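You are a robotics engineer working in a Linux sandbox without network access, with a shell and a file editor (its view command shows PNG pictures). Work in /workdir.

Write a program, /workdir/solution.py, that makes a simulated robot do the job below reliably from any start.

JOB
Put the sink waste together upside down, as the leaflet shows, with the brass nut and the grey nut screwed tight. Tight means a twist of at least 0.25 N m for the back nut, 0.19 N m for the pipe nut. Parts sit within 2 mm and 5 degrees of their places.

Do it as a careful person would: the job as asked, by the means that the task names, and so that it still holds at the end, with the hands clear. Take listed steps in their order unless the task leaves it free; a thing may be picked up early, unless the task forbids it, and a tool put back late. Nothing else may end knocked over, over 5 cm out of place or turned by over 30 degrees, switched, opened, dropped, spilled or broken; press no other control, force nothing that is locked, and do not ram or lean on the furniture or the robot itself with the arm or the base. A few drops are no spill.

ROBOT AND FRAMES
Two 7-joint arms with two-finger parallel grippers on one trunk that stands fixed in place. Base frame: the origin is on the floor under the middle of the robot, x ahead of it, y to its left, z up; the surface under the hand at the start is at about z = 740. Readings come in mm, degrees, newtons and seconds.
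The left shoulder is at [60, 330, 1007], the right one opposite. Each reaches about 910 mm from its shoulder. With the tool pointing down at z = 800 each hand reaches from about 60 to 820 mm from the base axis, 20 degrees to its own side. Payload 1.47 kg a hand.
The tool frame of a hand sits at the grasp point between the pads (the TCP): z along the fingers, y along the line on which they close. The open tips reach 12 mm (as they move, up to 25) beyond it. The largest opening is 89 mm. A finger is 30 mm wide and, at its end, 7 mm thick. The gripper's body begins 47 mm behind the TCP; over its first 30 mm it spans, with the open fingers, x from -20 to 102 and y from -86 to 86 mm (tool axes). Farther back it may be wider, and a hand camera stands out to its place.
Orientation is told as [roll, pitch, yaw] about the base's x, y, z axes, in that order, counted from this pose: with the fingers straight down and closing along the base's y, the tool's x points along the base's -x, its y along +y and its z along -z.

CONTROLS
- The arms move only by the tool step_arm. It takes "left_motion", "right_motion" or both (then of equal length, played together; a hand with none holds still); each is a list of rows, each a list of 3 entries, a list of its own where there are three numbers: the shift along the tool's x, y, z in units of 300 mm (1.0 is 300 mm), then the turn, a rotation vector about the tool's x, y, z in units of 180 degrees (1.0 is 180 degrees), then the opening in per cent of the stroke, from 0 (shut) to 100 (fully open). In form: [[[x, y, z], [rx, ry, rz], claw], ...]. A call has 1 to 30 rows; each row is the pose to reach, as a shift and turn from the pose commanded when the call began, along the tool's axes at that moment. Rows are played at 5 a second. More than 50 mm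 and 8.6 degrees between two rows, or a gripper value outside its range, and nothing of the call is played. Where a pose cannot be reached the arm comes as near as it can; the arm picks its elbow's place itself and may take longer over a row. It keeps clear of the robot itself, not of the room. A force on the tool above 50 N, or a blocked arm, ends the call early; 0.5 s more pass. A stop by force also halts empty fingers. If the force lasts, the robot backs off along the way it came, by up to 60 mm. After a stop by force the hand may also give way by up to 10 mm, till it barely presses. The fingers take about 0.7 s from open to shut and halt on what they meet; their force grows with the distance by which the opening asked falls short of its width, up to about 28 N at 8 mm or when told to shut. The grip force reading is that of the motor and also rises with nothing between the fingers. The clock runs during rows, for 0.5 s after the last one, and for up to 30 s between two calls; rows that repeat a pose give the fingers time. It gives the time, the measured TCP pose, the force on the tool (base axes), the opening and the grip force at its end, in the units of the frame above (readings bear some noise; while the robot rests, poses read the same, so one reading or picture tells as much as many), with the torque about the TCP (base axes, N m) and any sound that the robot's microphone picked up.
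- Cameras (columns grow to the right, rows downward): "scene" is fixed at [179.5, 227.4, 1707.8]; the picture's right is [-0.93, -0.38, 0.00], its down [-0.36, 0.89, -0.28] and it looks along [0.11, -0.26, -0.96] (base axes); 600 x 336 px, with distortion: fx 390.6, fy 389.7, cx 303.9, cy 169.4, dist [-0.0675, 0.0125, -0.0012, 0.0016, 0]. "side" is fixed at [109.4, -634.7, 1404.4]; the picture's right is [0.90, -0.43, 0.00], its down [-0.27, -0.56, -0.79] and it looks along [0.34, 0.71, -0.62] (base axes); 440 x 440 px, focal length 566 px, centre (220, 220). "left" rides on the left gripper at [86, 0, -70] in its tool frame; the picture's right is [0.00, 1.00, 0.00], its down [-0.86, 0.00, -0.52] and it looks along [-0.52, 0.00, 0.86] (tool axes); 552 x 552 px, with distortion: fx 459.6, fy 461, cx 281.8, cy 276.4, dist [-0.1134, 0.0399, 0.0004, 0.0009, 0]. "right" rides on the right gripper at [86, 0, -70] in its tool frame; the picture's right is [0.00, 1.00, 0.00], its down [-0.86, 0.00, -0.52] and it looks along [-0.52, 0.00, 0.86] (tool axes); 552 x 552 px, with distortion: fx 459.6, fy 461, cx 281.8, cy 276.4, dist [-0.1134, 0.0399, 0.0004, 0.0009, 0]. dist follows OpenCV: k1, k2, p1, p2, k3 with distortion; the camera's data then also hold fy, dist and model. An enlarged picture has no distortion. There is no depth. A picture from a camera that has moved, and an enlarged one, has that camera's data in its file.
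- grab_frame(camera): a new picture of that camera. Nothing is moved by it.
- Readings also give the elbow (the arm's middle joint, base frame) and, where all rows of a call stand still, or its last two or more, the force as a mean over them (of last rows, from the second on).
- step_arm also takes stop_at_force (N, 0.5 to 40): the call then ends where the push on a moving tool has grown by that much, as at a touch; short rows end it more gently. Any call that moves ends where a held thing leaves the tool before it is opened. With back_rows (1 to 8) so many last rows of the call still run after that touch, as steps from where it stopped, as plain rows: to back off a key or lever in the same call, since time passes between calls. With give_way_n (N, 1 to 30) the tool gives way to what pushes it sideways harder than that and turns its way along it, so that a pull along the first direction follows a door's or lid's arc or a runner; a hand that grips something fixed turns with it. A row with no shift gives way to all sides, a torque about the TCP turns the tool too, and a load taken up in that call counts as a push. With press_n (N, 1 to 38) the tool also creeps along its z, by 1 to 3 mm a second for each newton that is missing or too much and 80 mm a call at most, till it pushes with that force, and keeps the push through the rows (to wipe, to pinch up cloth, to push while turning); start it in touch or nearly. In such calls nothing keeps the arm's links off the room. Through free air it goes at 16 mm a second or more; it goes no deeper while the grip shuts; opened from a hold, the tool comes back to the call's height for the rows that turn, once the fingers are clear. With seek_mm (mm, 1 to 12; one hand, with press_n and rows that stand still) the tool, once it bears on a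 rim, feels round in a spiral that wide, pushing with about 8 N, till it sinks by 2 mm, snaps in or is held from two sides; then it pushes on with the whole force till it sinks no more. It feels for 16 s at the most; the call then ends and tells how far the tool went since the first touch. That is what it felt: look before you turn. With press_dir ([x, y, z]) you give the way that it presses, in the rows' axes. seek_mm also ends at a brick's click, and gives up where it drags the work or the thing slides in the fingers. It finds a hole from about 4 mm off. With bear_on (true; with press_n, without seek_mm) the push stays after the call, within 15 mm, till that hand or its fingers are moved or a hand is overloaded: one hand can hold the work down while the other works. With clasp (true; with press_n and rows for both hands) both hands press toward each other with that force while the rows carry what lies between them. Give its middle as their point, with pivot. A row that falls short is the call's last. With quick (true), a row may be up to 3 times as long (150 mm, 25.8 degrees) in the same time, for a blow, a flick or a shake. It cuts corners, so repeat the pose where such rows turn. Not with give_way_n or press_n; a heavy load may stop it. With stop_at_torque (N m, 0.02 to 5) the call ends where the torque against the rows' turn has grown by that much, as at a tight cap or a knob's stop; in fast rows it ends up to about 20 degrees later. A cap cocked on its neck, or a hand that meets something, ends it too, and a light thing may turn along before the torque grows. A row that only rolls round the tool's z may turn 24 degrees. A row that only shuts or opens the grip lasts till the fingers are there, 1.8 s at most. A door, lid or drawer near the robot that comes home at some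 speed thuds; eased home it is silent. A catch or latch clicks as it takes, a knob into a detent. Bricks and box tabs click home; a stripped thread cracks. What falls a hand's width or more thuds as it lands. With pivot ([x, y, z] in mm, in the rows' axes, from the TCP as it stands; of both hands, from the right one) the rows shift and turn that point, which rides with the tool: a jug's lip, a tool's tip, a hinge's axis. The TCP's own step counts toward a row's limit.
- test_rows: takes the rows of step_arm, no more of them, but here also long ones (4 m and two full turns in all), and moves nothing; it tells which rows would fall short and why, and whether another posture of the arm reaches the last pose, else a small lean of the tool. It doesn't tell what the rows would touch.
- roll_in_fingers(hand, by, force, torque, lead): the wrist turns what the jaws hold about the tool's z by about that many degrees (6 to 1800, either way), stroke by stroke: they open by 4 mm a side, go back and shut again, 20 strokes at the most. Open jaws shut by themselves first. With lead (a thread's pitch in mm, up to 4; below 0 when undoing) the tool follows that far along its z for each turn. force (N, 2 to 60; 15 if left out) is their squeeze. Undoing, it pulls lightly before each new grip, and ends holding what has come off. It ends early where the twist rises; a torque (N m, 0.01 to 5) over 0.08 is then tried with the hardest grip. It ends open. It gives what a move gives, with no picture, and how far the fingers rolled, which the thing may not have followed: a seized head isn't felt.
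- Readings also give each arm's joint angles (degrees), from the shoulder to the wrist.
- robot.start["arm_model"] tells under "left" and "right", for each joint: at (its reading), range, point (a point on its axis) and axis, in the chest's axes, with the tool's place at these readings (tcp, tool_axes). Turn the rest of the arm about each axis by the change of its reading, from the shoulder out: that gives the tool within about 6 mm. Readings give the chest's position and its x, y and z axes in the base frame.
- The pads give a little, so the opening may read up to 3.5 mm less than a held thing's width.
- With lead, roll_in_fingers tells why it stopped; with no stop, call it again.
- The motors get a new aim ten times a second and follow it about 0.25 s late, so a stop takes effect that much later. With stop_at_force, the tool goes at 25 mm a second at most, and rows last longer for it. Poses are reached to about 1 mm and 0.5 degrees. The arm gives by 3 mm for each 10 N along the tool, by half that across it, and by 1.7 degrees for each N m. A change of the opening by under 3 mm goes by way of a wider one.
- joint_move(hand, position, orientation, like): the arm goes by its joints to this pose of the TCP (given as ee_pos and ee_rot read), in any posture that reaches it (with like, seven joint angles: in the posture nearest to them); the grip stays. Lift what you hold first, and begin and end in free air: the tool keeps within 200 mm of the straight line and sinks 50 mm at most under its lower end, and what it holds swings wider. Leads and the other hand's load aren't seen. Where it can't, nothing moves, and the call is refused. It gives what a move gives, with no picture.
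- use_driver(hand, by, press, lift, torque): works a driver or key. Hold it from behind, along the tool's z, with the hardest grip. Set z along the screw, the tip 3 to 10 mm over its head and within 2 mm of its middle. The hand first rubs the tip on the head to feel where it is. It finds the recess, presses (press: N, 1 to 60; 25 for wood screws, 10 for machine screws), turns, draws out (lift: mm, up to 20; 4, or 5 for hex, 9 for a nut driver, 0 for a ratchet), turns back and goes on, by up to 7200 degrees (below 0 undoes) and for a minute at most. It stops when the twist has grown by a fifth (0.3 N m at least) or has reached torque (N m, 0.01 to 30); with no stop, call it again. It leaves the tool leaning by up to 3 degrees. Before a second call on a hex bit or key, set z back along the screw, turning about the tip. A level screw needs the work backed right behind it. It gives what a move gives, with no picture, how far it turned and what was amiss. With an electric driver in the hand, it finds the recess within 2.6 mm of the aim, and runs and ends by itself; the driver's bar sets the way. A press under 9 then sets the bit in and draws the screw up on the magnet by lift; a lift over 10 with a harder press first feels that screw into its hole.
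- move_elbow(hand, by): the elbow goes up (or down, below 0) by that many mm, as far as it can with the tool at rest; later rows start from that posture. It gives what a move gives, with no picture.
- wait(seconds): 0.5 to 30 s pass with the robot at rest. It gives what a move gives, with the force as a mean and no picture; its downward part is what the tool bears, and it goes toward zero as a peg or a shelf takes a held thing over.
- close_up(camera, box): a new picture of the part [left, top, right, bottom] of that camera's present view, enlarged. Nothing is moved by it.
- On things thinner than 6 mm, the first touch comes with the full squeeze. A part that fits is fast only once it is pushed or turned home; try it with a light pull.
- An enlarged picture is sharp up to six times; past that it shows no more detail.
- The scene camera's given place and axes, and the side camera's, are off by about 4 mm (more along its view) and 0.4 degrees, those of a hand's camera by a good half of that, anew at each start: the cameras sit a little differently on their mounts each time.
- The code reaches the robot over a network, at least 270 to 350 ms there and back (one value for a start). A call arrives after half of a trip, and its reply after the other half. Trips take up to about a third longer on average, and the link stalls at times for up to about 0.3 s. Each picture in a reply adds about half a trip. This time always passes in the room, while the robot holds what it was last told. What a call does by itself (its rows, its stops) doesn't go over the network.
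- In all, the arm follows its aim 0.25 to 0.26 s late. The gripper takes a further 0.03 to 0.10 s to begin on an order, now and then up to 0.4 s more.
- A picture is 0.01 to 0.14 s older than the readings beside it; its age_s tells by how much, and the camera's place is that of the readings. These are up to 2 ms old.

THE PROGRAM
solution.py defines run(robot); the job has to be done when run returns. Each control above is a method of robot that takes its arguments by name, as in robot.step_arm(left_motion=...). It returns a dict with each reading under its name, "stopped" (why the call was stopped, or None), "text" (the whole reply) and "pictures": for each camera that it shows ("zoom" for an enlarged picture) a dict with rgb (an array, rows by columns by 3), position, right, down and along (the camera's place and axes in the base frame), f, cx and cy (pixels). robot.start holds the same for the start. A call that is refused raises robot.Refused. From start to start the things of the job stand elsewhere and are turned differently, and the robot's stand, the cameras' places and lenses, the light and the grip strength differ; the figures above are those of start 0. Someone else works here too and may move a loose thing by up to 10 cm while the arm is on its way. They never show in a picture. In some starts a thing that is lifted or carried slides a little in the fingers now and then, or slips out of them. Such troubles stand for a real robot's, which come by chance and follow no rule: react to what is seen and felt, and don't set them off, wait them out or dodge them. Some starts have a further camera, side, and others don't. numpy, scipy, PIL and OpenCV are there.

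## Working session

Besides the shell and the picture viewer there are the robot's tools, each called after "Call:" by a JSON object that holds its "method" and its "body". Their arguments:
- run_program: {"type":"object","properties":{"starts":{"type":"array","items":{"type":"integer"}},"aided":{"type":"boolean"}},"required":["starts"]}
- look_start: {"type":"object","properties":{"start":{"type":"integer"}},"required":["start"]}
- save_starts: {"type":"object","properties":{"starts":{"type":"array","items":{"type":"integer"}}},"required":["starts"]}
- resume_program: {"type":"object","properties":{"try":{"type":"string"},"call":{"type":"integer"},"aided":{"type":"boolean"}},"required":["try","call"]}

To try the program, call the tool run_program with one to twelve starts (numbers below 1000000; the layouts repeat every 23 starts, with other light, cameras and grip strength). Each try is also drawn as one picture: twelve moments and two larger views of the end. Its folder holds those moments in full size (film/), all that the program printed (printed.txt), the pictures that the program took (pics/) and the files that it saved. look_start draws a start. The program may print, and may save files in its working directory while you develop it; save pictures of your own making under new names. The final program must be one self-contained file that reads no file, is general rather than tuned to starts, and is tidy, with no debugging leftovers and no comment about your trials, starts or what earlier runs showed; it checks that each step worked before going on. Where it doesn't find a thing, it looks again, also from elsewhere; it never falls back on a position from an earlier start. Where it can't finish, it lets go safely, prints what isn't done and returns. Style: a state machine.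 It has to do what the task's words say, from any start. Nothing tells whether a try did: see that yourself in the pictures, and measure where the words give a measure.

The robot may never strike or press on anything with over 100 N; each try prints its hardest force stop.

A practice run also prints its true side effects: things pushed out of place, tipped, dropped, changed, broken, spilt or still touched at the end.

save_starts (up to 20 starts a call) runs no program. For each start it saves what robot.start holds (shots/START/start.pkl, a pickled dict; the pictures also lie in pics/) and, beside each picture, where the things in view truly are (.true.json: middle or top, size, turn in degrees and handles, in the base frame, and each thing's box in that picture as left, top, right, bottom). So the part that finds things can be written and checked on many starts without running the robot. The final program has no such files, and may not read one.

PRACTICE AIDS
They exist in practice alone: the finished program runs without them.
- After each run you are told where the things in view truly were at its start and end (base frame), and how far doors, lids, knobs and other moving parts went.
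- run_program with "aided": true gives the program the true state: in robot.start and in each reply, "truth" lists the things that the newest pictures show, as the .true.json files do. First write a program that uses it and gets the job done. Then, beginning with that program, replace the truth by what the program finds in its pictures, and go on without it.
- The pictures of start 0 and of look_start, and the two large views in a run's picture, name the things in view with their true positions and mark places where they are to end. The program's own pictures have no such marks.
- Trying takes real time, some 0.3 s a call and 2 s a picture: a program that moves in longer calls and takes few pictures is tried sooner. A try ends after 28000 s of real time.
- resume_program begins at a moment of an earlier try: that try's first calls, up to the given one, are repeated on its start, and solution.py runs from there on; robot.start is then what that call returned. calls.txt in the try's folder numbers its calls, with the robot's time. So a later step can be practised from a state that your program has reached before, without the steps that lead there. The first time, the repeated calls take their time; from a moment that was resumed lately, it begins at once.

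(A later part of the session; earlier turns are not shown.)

```bash
cd /workdir; ls; ls src dev runs; wc -l src/*; cat dev/build.sh; cat dev/dbg.py
```

```text
__pycache__
dev
pics
runs
shots
solution.py
src
start0
view
dev:
arm0.py
build.sh
collect.py
dbg.py
dump.py
e1.py
e2.py
e3.py
e4.py
e5.py
e6.py
e7.py
e8.py
explib.py
grid.py
lay.py
list.py
model0.py
mont.py
mont2.py
mounts.pkl
ov.py
p1.py
p2.py
p3.py
p4.py
p5.py
prof.py
rect.py
solution_collect.py
t0.py
t1.py
t2.py
t3.py
t3r.py
t4.py
t5.py
t6.py
t7.py
t8.py
vis0.py
vlib.py

runs:
003_start0
004_start0
005_start0
006_start2
007_start0
008_start0
009_start0
010_start8
011_start0
012_start0
013_start0
014_start0
015_start23
015_start26
016_start46
016_start47
016_start48
016_start49
016_start50
016_start51
016_start52
016_start53
016_start54
016_start55
016_start56
016_start57
017_start58
017_start59
017_start60
017_start61
017_start62
017_start63
017_start64
017_start65
017_start66
017_start67
017_start68
018_start0
019_start0
020_start0
021_start0
022_start0
023_start0
024_start0
025_start0
025_start2

src:
a_geom.py
b_model.py
c_vision.py
d_arm.py
e_room.py
f_job.py
  113 src/a_geom.py
  205 src/b_model.py
  315 src/c_vision.py
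  195 src/d_arm.py
  263 src/e_room.py
  451 src/f_job.py
 1542 total
cd /workdir; if [ "$1" = clean ]; then cat src/*.py > solution.py; else cat src/*.py dev/dbg.py > solution.py; fi; python -m py_compile solution.py && wc -l solution.py

# ---- debug layer
import time as _time, pickle as _pickle
np.set_printoptions(precision=1,suppress=True,linewidth=220)
_call=Link.call
_D={'n':0,'truth':{},'views':0,'depth':0}
def call(self,control,**kw):
    st=_call(self,control,**kw); r=self.readings
    h=kw.get('hand') or ('left' if 'left_motion' in kw else 'right' if 'right_motion' in kw else None)
    if h is None: return st
    n=len(kw.get(h+'_motion',[]))
    print(f"      {h[0]} {control[:5]}{n} t{r['t']}",r[h+'_ee_pos'],r[h+'_ee_rot'],'F',r.get(h+'_mean force',r[h+'_contact_force']),'T',r[h+'_wrist_torque'],'g',r[h+'_finger_gap'],r[h+'_grasp_force'],'q',[int(q) for q in r[h+'_joint angles']],r['stopped'] or '',[l for l in r['text'].split('\n') if 'ound' in l or 'short' in l] or '',flush=True)
    return st
Link.call=call
_look=Arm.look
def look(self,*a,**k):
    v=_look(self,*a,**k); _D['views']+=1; v.number=_D['views']
    try: _pickle.dump(dict(rgb=cv2.imencode('.png',v.rgb)[1],camera=tuple(v.camera),hand=tuple(v.hand),fingers=v.fingers,focal=v.focal,centre=v.centre,distortion=v.distortion,truth=dict(_D['truth'])),open(f'v{v.number:03d}.pkl','wb'))
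    except Exception as e: print('no save',e)
    return v
Arm.look=look
def _wrapfit(name):
    f=globals()[name]
    def g(view,part,*a,**k):
        _D['depth']+=1; s=f(view,part,*a,**k); _D['depth']-=1
        if _D['depth']==0 and k.get('rounds')!=1:
            t=_D['truth'].get(part.name); m=part.middle(s.pose) if s.pose else None
            print(f"    SEE v{getattr(view,'number',0)} {part.name} {s.score:.2f}",m,s.pose and 'tilt %.1f'%angle_between(s.pose.z,UP),('err %s tilt %s'%(m-t['centre'],t.get('tilt'))) if t and s.pose else '',flush=True)
            try: _pickle.dump((part.name,s.pose and tuple(s.pose),[(p.name,tuple(q)) for p,q in (a[1] if len(a)>1 else [])],[tuple(q) for q in (a[0] if isinstance(a[0],list) else [a[0]])]),open(f"v{view.number:03d}.fit",'ab'))
            except Exception as e: pass
        return s
    globals()[name]=g
_wrapfit('refine'); _wrapfit('best_of')
def _wrapstate(name):
    f=getattr(Job,name)
    def g(self,*a,**k):
        print(f"STATE {name} {self.part and self.part.name} t{self.link.readings['t']} cpu{_time.process_time():.0f}",flush=True); return f(self,*a,**k)
    setattr(Job,name,g)
for _n in 'clear_view find_waste calibrate find_leaflet survey find_part approach grasp align insert check set_down find_stack reach_nut screw tighten check_nut inspect finish recover give_up turn_over'.split():
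    if hasattr(Job,_n): _wrapstate(_n)
_mt=Arm.mean_twist
def mt(self,*a):
    t=_mt(self,*a); print('    TWIST %.3f'%t,self.force); return t
Arm.mean_twist=mt
_sm=solve_mount
def solve_mount(s):
    r=_sm(s); print('    MOUNT',len(s),r[0].p,rotvec(r[0].R)*10,r[1],'miss %.2f'%r[2]); return r
class _Spy:
    def __init__(self,robot): self.r=robot
    def __getattr__(self,n):
        f=getattr(self.r,n)
        if n not in ('grab_frame','close_up'): return f
        def g(**k):
            r=f(**k); _D['truth']={t['name']:t for t in r.get('truth',[])}; return r
        return g
def run(robot):
    Job(_Spy(robot)).run()
```

```bash
cd /workdir; cat src/a_geom.py src/b_model.py
```

```text
"""Puts the sink waste together upside down, in the order of the leaflet.

Lengths are in mm, angles in degrees, forces in N and torques in N m.
"""
import copy
import math
from collections import namedtuple
from functools import lru_cache, partial
from itertools import product

import cv2
import numpy as np
from scipy.spatial.transform import Rotation

# ---------------------------------------------------------------- geometry

UP = np.array([0.0, 0.0, 1.0])
FINGERS_DOWN = np.diag([-1.0, 1.0, -1.0])


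def unit(v):
    return v / np.maximum(np.linalg.norm(v, axis=-1, keepdims=True), 1e-9)


def turn(vector):
    """Matrix of a rotation vector in degrees."""
    return cv2.Rodrigues(np.radians(vector, dtype=float))[0]


def cross(a, b):
    return np.array([a[1] * b[2] - a[2] * b[1], a[2] * b[0] - a[0] * b[2], a[0] * b[1] - a[1] * b[0]])


def rotvec(matrix):
    return Rotation.from_matrix(matrix).as_rotvec(degrees=True)


def angle_between(a, b):
    return math.degrees(math.atan2(math.hypot(*cross(a, b)), a @ b))


def swing(a, b):
    """The shortest rotation that takes direction a to direction b."""
    normal = cross(a, b) + 1e-9 * cross(a, [0.6, 0.8, 0])
    return turn(normal * angle_between(a, b) / max(math.hypot(*normal), 1e-15))


def heading(degrees):
    return np.array([np.cos(np.radians(degrees)), np.sin(np.radians(degrees)), 0.0])


def azimuth(v):
    return np.degrees(np.arctan2(v[1], v[0]))


def wrap(degrees):
    return (degrees + 180) % 360 - 180


def flat(v):
    return np.array([v[0], v[1], 0.0])


def spread(items, count):
    """So many of the items, from all along the array."""
    return items[np.arange(count) * len(items) // count]


def tool_axes(yaw, pitch=0.0):
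    """Fingers down, turned by yaw; a pitch above 0 brings the camera on top."""
    return turn(UP * yaw) @ turn([0, pitch, 0]) @ FINGERS_DOWN


class Pose(namedtuple('Pose', 'p R')):
    """A place and axes. For a round part, p is the middle of its foot and z its axis."""

    @staticmethod
    def along(foot, axis=UP):
        return Pose(np.array(foot, float), swing(UP, axis))

    @property
    def z(self):
        return self.R[:, 2]

    def __matmul__(self, other):
        return Pose(self.p + self.R @ other.p, self.R @ other.R)

    def inverse(self):
        return Pose(-self.R.T @ self.p, self.R.T)

    def to_world(self, points):
        return points @ self.R.T + self.p

    def to_local(self, points):
        return (points - self.p) @ self.R

    def shifted(self, by):
        return Pose(self.p + by, self.R)

    def turned(self, vector, about):
        R = turn(vector)
        return Pose(about + R @ (self.p - about), R @ self.R)

    def towards(self, other, shift, angle):
        """The straight way to the other pose, in steps no longer than these."""
        way, spin = other.p - self.p, rotvec(other.R @ self.R.T)
        count = int(max(np.linalg.norm(way) / shift, np.linalg.norm(spin) / angle)) + 1
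        return [Pose(self.p + way * k, turn(spin * k) @ self.R) for k in np.arange(1, count + 1) / count]


IDENTITY = Pose(np.zeros(3), np.eye(3))


# ---------------------------------------------------------------- the parts

class Part:
    """A round part, given by its section: (radius, height) corners, anticlockwise.

    colour is the middle and the spread of (log red/green, log blue/green, log brightness).
    width is what the pads take, and grips are heights of the fingertips above the foot, the best first.
    seat is the height of its foot above that of the waste in the finished stack, and drop how far
    above its place it may be let go. faint are the corners that show as no edge.
    """

    def __init__(self, name, section, colour, width, grips, seat, drop=2, faint=()):
        self.name, self.width, self.grips, self.seat, self.drop = name, width, grips, seat, drop
        self.opening = width + 16
        self.gaps = width, self.opening
        self.section = np.array(section, float)
        self.colour = np.array(colour, float)
        self.radius, self.height = self.section.max(0)
        self.shoulders = np.array([c for c in self.section if (self.section >= c).all(1).sum() == 1])
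        self.rims = np.delete(self.section, list(faint), 0)
        self.faces = [(a, b) for a, b in zip(self.section, np.roll(self.section, -1, 0))
                      if np.linalg.norm(b - a) > 1.9]
        mask = np.zeros((int(self.height * 10) + 21, int(self.radius * 10) + 21), np.uint8)
        cv2.fillPoly(mask, [np.round(self.section * 10 + [0, 10]).astype(np.int32)], 1)
        self.solid = cv2.erode(mask, np.ones((5, 5), np.uint8)) > 0
        self.skin, self.normals = self.surface()
        self.sketches = {}

    def middle(self, pose):
        return pose.p + pose.z * self.height / 2

    def top(self, pose):
        return pose.p + pose.z * self.height

    def centred(self, middle, axis):
        return Pose.along(middle - axis * self.height / 2, axis)

    def lowest(self, pose):
        """The height of the part's lowest point."""
        r, z = self.section.T
        return pose.p[2] + (z * pose.z[2] - r * np.hypot(*pose.z[:2])).min()

    def highest(self, pose):
        r, z = self.section.T
        return pose.p[2] + (z * pose.z[2] + r * np.hypot(*pose.z[:2])).max()

    def points(self, pose):
        return pose.to_world(self.skin)

    def distance(self, pose, points):
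        """How near the points come to the part, taken as solid."""
        x, y, z = pose.to_local(points).T
        r, top = self.shoulders.T[:, :, None]
        return np.maximum(np.maximum(np.hypot(x, y) - r, z - top), -z).min()

    def grip(self, height, yaw, pitch):
        """The tool's pose, in the part's frame, when it holds the part."""
        axes, depth = tool_axes(yaw, pitch), 10 * abs(np.sin(np.radians(pitch)))
        touch = UP * (height + depth * np.cos(np.radians(pitch)))
        return Pose(touch - axes[:, 2] * (tip_reach(self.width) - depth), axes)

    def hides(self, points, eye):
        """Which points the part hides from the eye (all in the part's own frame)."""
        bound = np.hypot(self.radius, self.height / 2)
        ray, to_middle = unit(eye - points), UP * self.height / 2 - points
        ahead = (to_middle * ray).sum(1)
        near = ((to_middle ** 2).sum(1) - ahead ** 2 < bound ** 2) & (ahead > -bound)
        start = points[near] + ray[near] * np.maximum(ahead[near] - bound, 0)[:, None]
        reach = np.r_[np.arange(0.4, 4, 0.4), np.arange(4, 2 * bound, 1.2)].astype(np.float32)
        x, y, z = np.float32(start.T[:, :, None]) + np.float32(ray[near].T[:, :, None]) * reach
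        i = np.clip(z * 10 + 10.5, 0, self.solid.shape[0] - 1).astype(int)
        j = np.minimum(np.sqrt(x * x + y * y) * 10 + 0.5, self.solid.shape[1] - 1).astype(int)
        near[near] = self.solid[i, j].any(1)
        return near

    def edges(self, eye):
        """Points and tangents of the rims and outlines that an eye in the xz plane sees."""
        points, tangents = [], []
        for r, z in self.rims:
            t = np.linspace(0, 2 * np.pi, int(np.pi * r), endpoint=False) + z
            points.append(np.c_[r * np.cos(t), r * np.sin(t), z + 0 * t])
            tangents.append(np.c_[-np.sin(t), np.cos(t), 0 * t])
        for a, b in self.faces:
            dr, dz = unit(b - a)
            cosine = (dz * a[0] + dr * (eye[2] - a[1])) / (dz * eye[0] + 1e-6)
            if dz > 0.8 and abs(cosine) < 0.9:
                r, z = np.linspace(a, b, int(b[1] - a[1]) + 3)[1:-1].T
                for t in np.arccos(cosine) * np.array([-1, 1]):
                    points.append(np.c_[r * np.cos(t), r * np.sin(t), z])
                    tangents.append(np.tile([dr * np.cos(t), dr * np.sin(t), dz], (len(r), 1)))
        points, tangents = np.vstack(points), np.vstack(tangents)
        seen = ~self.hides(points, eye)
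        return points[seen], tangents[seen]

    def surface(self):
        """Points spread over the part's faces, with their normals."""
        points, normals = [], []
        for a, b in self.faces:
            dr, dz = unit(b - a)
            count = int(np.linalg.norm(b - a) / 4) + 1
            for r, z in a + (b - a) * (np.arange(count)[:, None] + 0.5) / count:
                t = np.linspace(0, 2 * np.pi, int(np.pi * r / 2), endpoint=False) + z
                points.append(np.c_[r * np.cos(t), r * np.sin(t), z + 0 * t])
                normals.append(np.c_[dz * np.cos(t), dz * np.sin(t), 0 * t - dr])
        return np.vstack(points), np.vstack(normals)

    def sketch(self, pose, eye):
        """Edge points, their tangents and points on the faces, as the eye sees the part."""
        towards = eye - self.middle(pose)
        slant, distance = 2 * round(angle_between(pose.z, towards) / 2), 1.2 ** round(math.log(math.hypot(*towards), 1.2))
        if (slant, distance) not in self.sketches:
            eye = turn([0, slant, 0]) @ UP * distance + UP * self.height / 2
            faces = self.skin[(unit(eye - self.skin) * self.normals).sum(1) > 0.3]
            self.sketches[slant, distance] = *self.edges(eye), spread(faces[~self.hides(faces, eye)], 120)
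        side = cross(pose.z, towards + 1e-3 * pose.R[:, 0])
        axes = np.array([cross(side, pose.z), side, pose.z * math.hypot(*side)]) / math.hypot(*side)
        points, tangents, faces = self.sketches[slant, distance]
        return pose.p + points @ axes, tangents @ axes, pose.p + faces @ axes


def washer(thickness):
    return [(26.4, 0), (33.5, 0), (34, .5), (34, thickness - .5), (33.5, thickness), (26.4, thickness),
            (25.6, thickness - .8), (25.6, .8)]


CHROME = (-0.02, 0.09, 4.8), (0.15, 0.13, 0.8)
BLACK = (-0.04, 0.11, 4.05), (0.1, 0.1, 0.3)
RED = (0.69, -0.13, 5.1), (0.15, 0.15, 0.5)
BRASS = (0.22, -0.8, 4.7), (0.15, 0.3, 0.8)
BLUE = (-0.6, 0.6, 5.0), (0.2, 0.15, 0.7)
WHITE = (-0.04, 0.07, 5.2), (0.12, 0.12, 0.5)
GREY = (-0.1, 0.16, 4.75), (0.13, 0.12, 0.5)
GREEN = (-0.75, -0.24, 4.7), (0.25, 0.14, 0.6)

WASTE = Part('sink waste', [
    (20, 0), (36.5, 0), (37, .5), (37, 2.5), (36.5, 3), (24.5, 3), (24.5, 12), (25, 12), (25, 25.2), (24.2, 26),
    (20.3, 26), (20.3, 34), (21, 34), (21, 45.2), (20.15, 46), (17.15, 46), (16.25, 45.1), (16.25, 26), (20, 26)],
    CHROME, width=50, grips=(12,), seat=0, faint=(0, 1, 6, 7, 11, 12, 18))
RUBBER = Part('rubber washer', washer(5), BLACK, width=68, grips=(0, 1.3), seat=3, drop=10)
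FIBRE = Part('fibre washer', washer(4), RED, width=68, grips=(0, 1.3), seat=8, drop=10)
BACK_NUT = Part('back nut', [
    (26.4, 0), (33.5, 0), (34, .5), (34, 2), (33.5, 2.5), (30.5, 2.5), (30.5, 14.5), (30.2, 15), (26.4, 15),
    (25.4, 14), (25.4, 1)], BRASS, width=62, grips=(5.5, 9.5), seat=12, faint=(5, 6))
SEAL = Part('collar seal', [
    (12.9, 0), (15.3, 0), (15.9, .6), (15.9, 7), (19.8, 7), (20.3, 7.5), (20.3, 14.5), (19.8, 15), (13.7, 15),
    (12.9, 14.2)], BLUE, width=40.6, grips=(8, 10), seat=39)
PIPE = Part('tail pipe', [
    (10.2, 0), (11.9, 0), (12.5, .6), (12.5, 7), (20, 7), (20.3, 7.4), (20.3, 9.6), (20, 10), (16, 10), (16, 94.5),
    (15.5, 95), (13.7, 95), (13, 94.2), (13, 10), (9.5, 10), (9.5, .7)],
    WHITE, width=32, grips=(62, 48, 75, 35), seat=47.5, faint=(13, 14))
PIPE_NUT = Part('pipe nut', [
    (22.3, 0), (26.2, 0), (26.5, .5), (26.5, 25.5), (26.2, 26), (17.2, 26), (16.4, 25.2), (16.4, 23), (21.5, 23),
    (21.5, .8)], GREY, width=53, grips=(12, 17), seat=35.2, drop=32, faint=(1, 3))
TRAP_NUT = Part('trap nut', [
    (17.2, 0), (26.2, 0), (26.5, .5), (26.5, 19.5), (26.2, 20), (22.4, 20), (21.55, 19.2), (21.55, 3), (17.2, 3),
    (16.4, 2.2), (16.4, .8)], WHITE, width=53, grips=(10, 13), seat=61.2, drop=25, faint=(1, 3))
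CONE = Part('cone seal', [(17, 0), (20.3, 0), (20.9, .6), (20.9, 8), (19.05, 14), (16.25, 14), (16.25, .8)],
            GREEN, width=41.8, grips=(2.5, 4), seat=64.6, drop=25, faint=(1, 3))
PARTS = [WASTE, RUBBER, FIBRE, BACK_NUT, SEAL, PIPE, PIPE_NUT, TRAP_NUT, CONE]

# start is the height at which a nut meets its thread, twist what counts as tight. The hand takes it
# at the height grip, with a pitch that keeps the palm off the pipe, and presses it down while it
# tightens, so that the loose waste does not turn along.
Thread = namedtuple('Thread', 'start lead twist grip pitch press')
THREADS = {BACK_NUT: Thread(21, 2.4, 0.25, 5.5, 0, 34), PIPE_NUT: Thread(44, 2.3, 0.19, 10, 43, 22)}

# ---------------------------------------------------------------- the hand

FULL_GAP = 89.0
CAMERA = Pose(np.array([86.0, 0, -70]), np.array([[0, -0.855, -0.518], [1, 0, 0], [0, -0.518, 0.855]]))


def tip_reach(gap):
    """How far the fingertips reach beyond the TCP."""
    return np.sqrt(55 ** 2 - (gap / 2 - 8) ** 2) - 30


def finger_boxes(gap):
    """Lower and upper corners, in the tool's frame, of boxes round the two fingers."""
    tip, boxes = tip_reach(gap), []
    for front, back, inner, outer in ((0, 5, 0, 9), (5, 40, 0, 14), (40, 52, 0, 26), (52, 85, 0, 42)):
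        for y in (gap / 2 + np.array([inner, outer]), -gap / 2 - np.array([outer, inner])):
            boxes.append([(-15.5, y[0], tip - back), (15.5, y[1], tip - front)])
    return np.array(boxes)


def box_skin(low, high, spacing):
    """Points on the faces of a box."""
    grid = np.stack(np.meshgrid(*(np.linspace(a, b, int((b - a) / spacing) + 2) for a, b in zip(low, high))), -1)
    return grid[((grid == low) | (grid == high)).any(-1)]


HAND_BODY = np.vstack([
    box_skin((-22, -50, -60), (22, 50, -48), 12), box_skin((-26, -50, -90), (26, 50, -60), 18),
    box_skin((-52, -16, -120), (-25, 16, -84), 18), box_skin((25, -10, -135), (80, 10, -92), 20),
    box_skin((79, -14, -98), (107, 14, -68), 15),
    [heading(a) * (40 if z < 160 else 52) - UP * z for a in range(0, 360, 30) for z in range(100, 301, 25)]])


@lru_cache(maxsize=None)
def hand_skin(*gaps):
    """Points on the wrist and the hand, with the fingers at each of the gaps, in the tool's frame."""
    return np.vstack([HAND_BODY] + [box_skin(low, high, 11) for gap in gaps for low, high in finger_boxes(gap)])
```

```bash
cd /workdir; cat src/c_vision.py
```

```text
# ---------------------------------------------------------------- pictures

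class View:
    """A picture from a hand's camera, with the pose of the camera and of the fingers before it."""

    def __init__(self, picture, hand, gap, mount):
        self.rgb = picture['rgb']
        self.tones = np.sqrt(self.rgb.astype(np.float32) + 4) * 16
        axes = Rotation.from_matrix(np.c_[picture['right'], picture['down'], picture['along']]).as_matrix()
        self.camera = hand @ mount @ hand.inverse() @ Pose(np.array(picture['position'], float), axes)
        self.hand, self.fingers = hand, finger_boxes(gap)
        self.focal = np.array([picture['f'], picture.get('fy', picture['f'])], float)
        self.centre = np.array([picture['cx'], picture['cy']], float)
        self.distortion = picture.get('dist', np.zeros(5))
        self.plans = {}

    def moved(self, hand, gap):
        """The same camera with the hand elsewhere, for telling what it would see."""
        view = copy.copy(self)
        view.camera, view.hand, view.fingers = hand @ self.hand.inverse() @ self.camera, hand, finger_boxes(gap)
        return view

    @property
    def eye(self):
        return self.camera.p

    def rays(self, pixels):
        flat_pixels = (np.array(pixels) - self.centre) / self.focal
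        ideal = cv2.undistortPoints(flat_pixels[:, None], np.eye(3), np.array(self.distortion, float))[:, 0]
        return unit(np.c_[ideal, np.ones(len(ideal))] @ self.camera.R.T)

    def project(self, points):
        q = self.camera.to_local(points)
        x, y = np.moveaxis(q[..., :2] / np.maximum(q[..., 2:], 1.0), -1, 0)
        k1, k2, p1, p2, k3 = self.distortion
        r2 = np.minimum(x * x + y * y, 1.5)
        gain = 1 + r2 * (k1 + r2 * (k2 + r2 * k3))
        return np.stack([x * gain + 2 * p1 * x * y + p2 * (r2 + 2 * x * x),
                         y * gain + p1 * (r2 + 2 * y * y) + 2 * p2 * x * y], -1) * self.focal + self.centre

    def scale(self, point):
        """Pixels per mm at a point."""
        return self.focal[0] / max(self.camera.to_local(point)[2], 20.0)

    def shows(self, points, others=()):
        """Which points are in the picture and hidden neither by the fingers nor by the other parts."""
        pixels = self.project(points)
        seen = ((pixels > 2) & (pixels < np.array(self.rgb.shape[1::-1]) - 3)).all(-1)
        eye = self.hand.to_local(self.eye)
        rays = self.hand.to_local(points) - eye + 1e-6
        pace = np.moveaxis(1 / rays, -1, 0).astype(np.float32)
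        for low, high in self.fingers:
            a, b = ([side * k for side, k in zip((corner - eye).tolist(), pace)] for corner in (low - 0.8, high + 0.8))
            seen &= np.minimum(a, b).max(0) > np.minimum(np.maximum(a, b).min(0), 1.0)
        for part, pose in others:
            seen[seen] = ~part.hides(pose.to_local(points[seen]), pose.to_local(self.eye))
        return seen

    def sample(self, image, pixels):
        pixels = pixels.astype(np.float32)
        return cv2.remap(image, pixels[..., 0], pixels[..., 1], cv2.INTER_LINEAR, borderMode=cv2.BORDER_REPLICATE)

    def plan(self, level):
        """The picture laid on the level plane at that height, in cells of 2 mm.

        Gives the cells' places, their colours, which of them are seen and the edges in 8 directions.
        """
        if level not in self.plans:
            drop = self.eye[2] - level
            middle = self.eye + self.camera.z * drop / max(-self.camera.z[2], 0.5)
            steps = np.arange(-2 * int(0.4 * drop + 25), 2 * int(0.4 * drop + 25))
            grid = np.dstack(np.meshgrid(middle[0] + steps, middle[1] + steps, [level])).astype(np.float32)
            pixels = self.project(grid)
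            blur = max(0.4 * self.scale(middle), 0.3)
            tones = cv2.GaussianBlur(self.sample(cv2.GaussianBlur(self.tones, None, blur), pixels), None, 0.6)
            dx, dy = (cv2.Sobel(tones, cv2.CV_32F, k, 1 - k, scale=0.125) for k in (1, 0))
            xx, yy, xy = (dx * dx).sum(2), (dy * dy).sum(2), (dx * dy).sum(2)
            weight = 1 / (xx + yy + 36)
            cells = grid[::2, ::2]
            seen = self.shows(cells)
            edges = []
            for twice in np.arange(8) * np.pi / 4:
                along = ((yy - xx) * np.cos(twice) - 2 * xy * np.sin(twice)) * weight
                edges.append(cv2.dilate(np.maximum(along, 0).astype(np.float32) ** 3, np.ones((3, 3)))[::2, ::2] * seen)
            edges = np.array(edges)
            self.plans[level] = cells, self.sample(self.rgb, pixels[::2, ::2]), seen, edges - np.roll(edges, 4, 0) / 2
        return self.plans[level]


def shades(rgb):
    r, g, b = np.moveaxis(np.log(rgb.astype(np.float32) + 6), -1, 0)
    return np.stack([r - g, b - g, np.maximum(np.maximum(r, g), b)], -1)


def likeness(part, rgb):
    """From 0 to 1: how well these colours suit the part."""
    return 1 / (1 + ((((shades(rgb) - part.colour[0]) / part.colour[1]) ** 2).sum(-1) / 2) ** 2)


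def measure(view, part, pose, span, others):
    """Looks across each edge of the part for edges in the picture, up to span mm away.

    Gives their offsets in mm, their strengths, and the change of offset with a shift of each point.
    """
    points, tangents, _ = part.sketch(pose, view.eye)
    seen = view.shows(points, others)
    points, tangents = points[seen], tangents[seen]
    if len(points) < 20:
        return None
    scale, pixels = view.scale(part.middle(pose)), view.project(points)
    along = unit(view.project(points + 0.1 * tangents) - pixels)
    normal = along[:, ::-1] * [-1, 1]
    step = 0.5 if span * scale < 12 else 1.0
    reach = np.ceil(span * scale / step) + 4
    offsets = np.arange(-reach, reach + 1) * step
    lines = pixels[:, None] + offsets[:, None] * normal[:, None]
    profile = sum(view.sample(view.tones, lines + k * scale * along[:, None]) for k in (-0.6, -0.2, 0.2, 0.6)) / 4
    profile = cv2.GaussianBlur(profile, (5, 1), 0.5 / step, sigmaY=0.01)
    slope = np.linalg.norm(profile[:, 2:] - profile[:, :-2], axis=2) / (2 * step)
    before, here, after = slope[:, :-2], slope[:, 1:-1], slope[:, 2:]
    peak = (here > before) & (here >= after)
    where = (offsets[2:-2] + peak * step / 2 * (before - after) / np.minimum(before - 2 * here + after, -1e-6)) / scale
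    strength = peak * here ** 2 / (here ** 2 + 25)
    best = np.argsort(-strength, axis=1)[:, :6]
    change = np.stack([((view.project(points + 0.1 * e) - pixels) * normal).sum(1) for e in np.eye(3)], 1)
    sector = (np.round(np.arctan2(along[:, 1], along[:, 0]) * 6 / np.pi) % 6).astype(int)
    share = 1 / np.sqrt(np.bincount(sector)[sector] / len(sector))
    return (np.take_along_axis(where, best, 1), np.take_along_axis(strength, best, 1), change / (0.1 * scale),
            points, share / share.mean())


def fit(view, part, pose, spans, others, upright):
    """Moves the part until its edges lie on those of the picture. Gives the pose and a score from 0 to 1."""
    for span in spans:
        found = measure(view, part, pose, span, others)
        if not found:
            return pose, 0.0
        where, strength, change, points, share = found
        middle = part.middle(pose)
        tilts = np.cross(points - middle, change) @ pose.R[:, :2] / 25
        jacobian = np.c_[change, tilts * (not upright)]
        damping = np.eye(5) * len(points) * 1e-4 * span ** 3
        move = np.zeros(5)
        for sigma in np.geomspace(span / 2, max(0.15, span / 8), 12):
            error = where - (jacobian @ move)[:, None]
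            weight = strength * np.exp(-0.5 * (error / sigma) ** 2)
            normal = (jacobian.T * weight.sum(1)) @ jacobian + damping
            move += np.linalg.solve(normal, jacobian.T @ (weight * error).sum(1) - damping @ move)
        pose = part.centred(middle + move[:3], turn(np.degrees(pose.R[:, :2] @ move[3:] / 25)) @ pose.z)
    sigma = max(0.25, 0.6 / view.scale(middle))
    return pose, ((strength * np.exp(-0.5 * (error / sigma) ** 2)).max(1) * share).mean()


def colour_match(view, part, pose, others):
    """From 0 to 1: how well the colours where the part is in sight suit it."""
    faces = part.sketch(pose, view.eye)[2]
    faces = faces[view.shows(faces, others)]
    return likeness(part, view.sample(view.rgb, view.project(faces)[None])).mean() if len(faces) else 0.0


def in_sight(view, part, pose, others=()):
    """The share of the part's near side that a picture shows."""
    return view.shows(part.sketch(pose, view.eye)[2], others).mean()


def leaning(*tilts):
    """Axes all round, for pairs of a tilt and a count."""
    return [turn(heading(a) * tilt) @ UP for tilt, count in tilts for a in np.arange(count) * 360 / count]


STANDING = leaning((0, 1))
PROPPED = leaning((0, 1), (13, 6), (26, 12))
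LYING = leaning((93, 48))


def search(view, part, axes, ground, count, region=lambda point: True, possible=lambda pose: True):
    """The poses in a picture that look most like the part resting with one of these axes."""
    rise = -part.lowest(part.centred(np.zeros(3), axes[0]))
    level = 5 * round((ground + rise) / 5)
    cells, rgb, seen, edges = view.plan(level)
    size, rim, colour = int(np.clip(750 / rise, 16, 40)), 45, likeness(part, rgb) * seen
    layers = np.concatenate([edges / 90, colour[None] / 60]).astype(np.float32)
    layers = np.pad(layers, ((0, 0), (rim, rim + size), (rim, rim + size)))
    windows = np.lib.stride_tricks.sliding_window_view(layers, (size, size), (1, 2))
    busy = cv2.blur(np.maximum(edges, 0).max(0), (35, 35)) * cv2.blur(colour, (35, 35))
    hits, chosen = [], []
    for i, j in product(range(0, len(cells), size), repeat=2):
        middle = cells[i, j] + [size, size, 0]
        if busy[i:i + size, j:j + size].max() < 0.004 or not region(middle):
            continue
        for axis in axes:
            points, tangents, faces = part.sketch(part.centred(middle, axis), view.eye)
            rays = np.vstack([spread(points, 90), spread(faces, 40), spread(points + tangents, 90)]) - view.eye
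            marks = (view.eye + rays * (level - view.eye[2]) / rays[:, 2:] - middle)[:, :2]
            run = marks[130:] - marks[:90]
            layer = np.r_[np.round(np.arctan2(run[:, 1], run[:, 0]) * 8 / np.pi).astype(int) % 8, [8] * 40]
            dj, di = np.clip(np.round(marks[:130] / 2), -rim, rim).astype(int).T + rim
            score = windows[layer, i + di, j + dj].sum(0)
            down, right = np.unravel_index(score.argmax(), score.shape)
            hits.append((score.max(), cells[i, j] + [2 * right, 2 * down, 0], axis))
    for score, middle, axis in sorted(hits, key=lambda hit: -hit[0]):
        if len(chosen) == count or score < 0.3:
            break
        if all(np.linalg.norm(middle - part.middle(pose)) > 12 for pose in chosen) and possible(part.centred(middle, axis)):
            chosen.append(part.centred(middle, axis))
    return chosen


def solve_mount(sightings):
    """The small shift and turn of a hand's camera that brings its sightings of one point together.

    Each sighting is a pose of the hand and the point as seen from there. Gives the correction,
    in the tool's frame, the point, and the largest miss across the line of sight that is left.
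    """
    rows, values = [np.c_[np.diag([0.02] * 3 + [10.0] * 3), np.zeros((6, 3))]], [np.zeros(6)]
    for hand, point in sightings:
        sight = hand.to_local(point) - CAMERA.p
        weight = swing(UP, hand.R @ sight).T * [[1], [1], [0.08]]
        rows.append(weight @ np.c_[hand.R, hand.R @ np.cross(np.eye(3), sight).T, -np.eye(3)])
        values.append(-weight @ point)
    rows, values = np.vstack(rows), np.concatenate(values)
    x = np.linalg.lstsq(rows, values, rcond=None)[0]
    R = turn(np.degrees(x[3:6]))
    return Pose(CAMERA.p + x[:3] - R @ CAMERA.p, R), x[6:], np.abs(rows @ x - values)[6:].max()


LIKELY, SEEN, CLEAR, SHARP = 0.25, 0.4, 0.6, 0.72

Sighting = namedtuple('Sighting', 'pose score')
Block = namedtuple('Block', 'top half')


def judge(view, part, pose, spans=(2.5, 1.5, 1), others=(), upright=False):
    """Fits the part if the picture takes in enough of it; the score is for edges and colour together."""
    if in_sight(view, part, pose) < 0.5:
        return Sighting(pose, 0.0)
    pose, score = fit(view, part, pose, spans, others, upright)
    return Sighting(pose, score * min(1.0, colour_match(view, part, pose, others) / 0.5))


def best(sightings):
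    return max(sightings, key=lambda sighting: sighting.score, default=Sighting(None, 0.0))


def best_of(view, part, poses, others=()):
    """The best fit that can be had from these rough poses."""
    upright = part is WASTE
    tries = sorted((judge(view, part, pose, (4, 2.5), others, upright) for pose in poses), key=lambda one: -one.score)
    return best(judge(view, part, one.pose, (2, 1.5, 1), others, upright) for one in tries[:3] if one.score > 0.1)


def refine(view, part, pose, others=(), rounds=3):
    """Fits from near a pose. While the fit is poor it tries other tilts, then other distances too."""
    level = abs(pose.z[2]) < 0.6
    rest = unit(flat(pose.z)) if level else UP * np.sign(pose.z[2])
    axes = [rest] + [swing(UP, rest) @ axis for axis in leaning((5 if part is PIPE else 18, 6 * (part is not WASTE)))]
    sight = unit(part.middle(pose) - view.eye)
    found = best_of(view, part, [pose, part.centred(part.middle(pose), rest)], others)
    if rounds > 1 and found.score < SHARP:
        start, pivot = found.pose or pose, part.height * (0.5 if level else pose.z[2] > 0)
        poses = [Pose.along(start.p + (start.z - axis) * pivot, axis) for axis in axes]
        found = best([found, best_of(view, part, poses, others)])
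    if rounds > 2 and found.score < CLEAR:
        poses = [part.centred(part.middle(pose) + sight * far, axis) for axis in axes for far in (-7, 0, 7)]
        found = best([found, best_of(view, part, poses, others)])
    return found


def triangulate(a, b):
    """Points of the room that two pictures both show."""
    sift = cv2.SIFT_create()
    (marks_a, codes_a), (marks_b, codes_b) = (sift.detectAndCompute(view.rgb.max(2), None) for view in (a, b))
    if min(len(marks_a), len(marks_b)) < 10:
        return np.zeros((0, 3))
    pairs = [m for m, n in cv2.BFMatcher().knnMatch(codes_a, codes_b, k=2) if m.distance < 0.75 * n.distance]
    if not pairs:
        return np.zeros((0, 3))
    u, v = a.rays([marks_a[m.queryIdx].pt for m in pairs]), b.rays([marks_b[m.trainIdx].pt for m in pairs])
    normal, base = np.cross(u, v), b.eye - a.eye
    depth = (np.cross(base, v) * normal).sum(1) / np.maximum((normal ** 2).sum(1), 1e-9)
    return (a.eye + u * depth[:, None])[(np.abs(unit(normal) @ base) < 3) & (depth > 100) & (depth < 700)]


def plane_through(points, eye):
    """The plane on which most of the points lie, with its z toward the eye, or None."""
    if len(points) < 25:
        return None
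    triples = points[np.random.default_rng(0).integers(len(points), size=(400, 3))]
    on = max((np.abs((points - p) @ (unit(cross(q - p, r - p)) + 1e-9)) < 2 for p, q, r in triples
              if np.linalg.norm(cross(q - p, r - p)) > 100), key=np.sum, default=[])
    if np.sum(on) < 25:
        return None
    middle = points[on].mean(0)
    normal = np.linalg.svd(points[on] - middle)[2][2]
    return Pose.along(middle, normal * np.sign(normal @ (eye - middle)))


def board_round(foot, views):
    """The middle, the axes and the half sizes of the plain rectangle on which the waste stands."""
    plans = [view.plan(round(foot[2]))[:3] for view in views]
    places = np.vstack([cells[seen] for cells, _, seen in plans])[:, :2] - foot[:2]
    hues = np.vstack([shades(rgb[seen])[:, :2] for _, rgb, seen in plans])
    hue = np.median(hues[np.abs(np.hypot(*places.T) - 55) < 10], axis=0)
    alike, seen = np.zeros((2, 500, 500))
    cell = tuple(np.clip(np.round(places / 2).astype(int) + 250, 0, 499).T)
    np.add.at(alike, cell, np.linalg.norm(hues - hue, axis=1) < 0.17)
    np.add.at(seen, cell, 1)
    mask = cv2.morphologyEx((alike > 0.5 * seen).astype(np.uint8), cv2.MORPH_OPEN, np.ones((12, 12)))
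    _, labels, sizes, _ = cv2.connectedComponentsWithStats(mask)
    if len(sizes) < 2:
        return None
    inside = (np.argwhere(labels == 1 + sizes[1:, 4].argmax()) - 250.5) * 2
    middle, sides, angle = cv2.minAreaRect(inside.astype(np.float32))
    axes = turn(UP * (angle + 90 * (sides[0] > sides[1])))
    return Block(Pose(foot + np.r_[middle, 0], axes), np.sort(sides) / 2 + 1)
```

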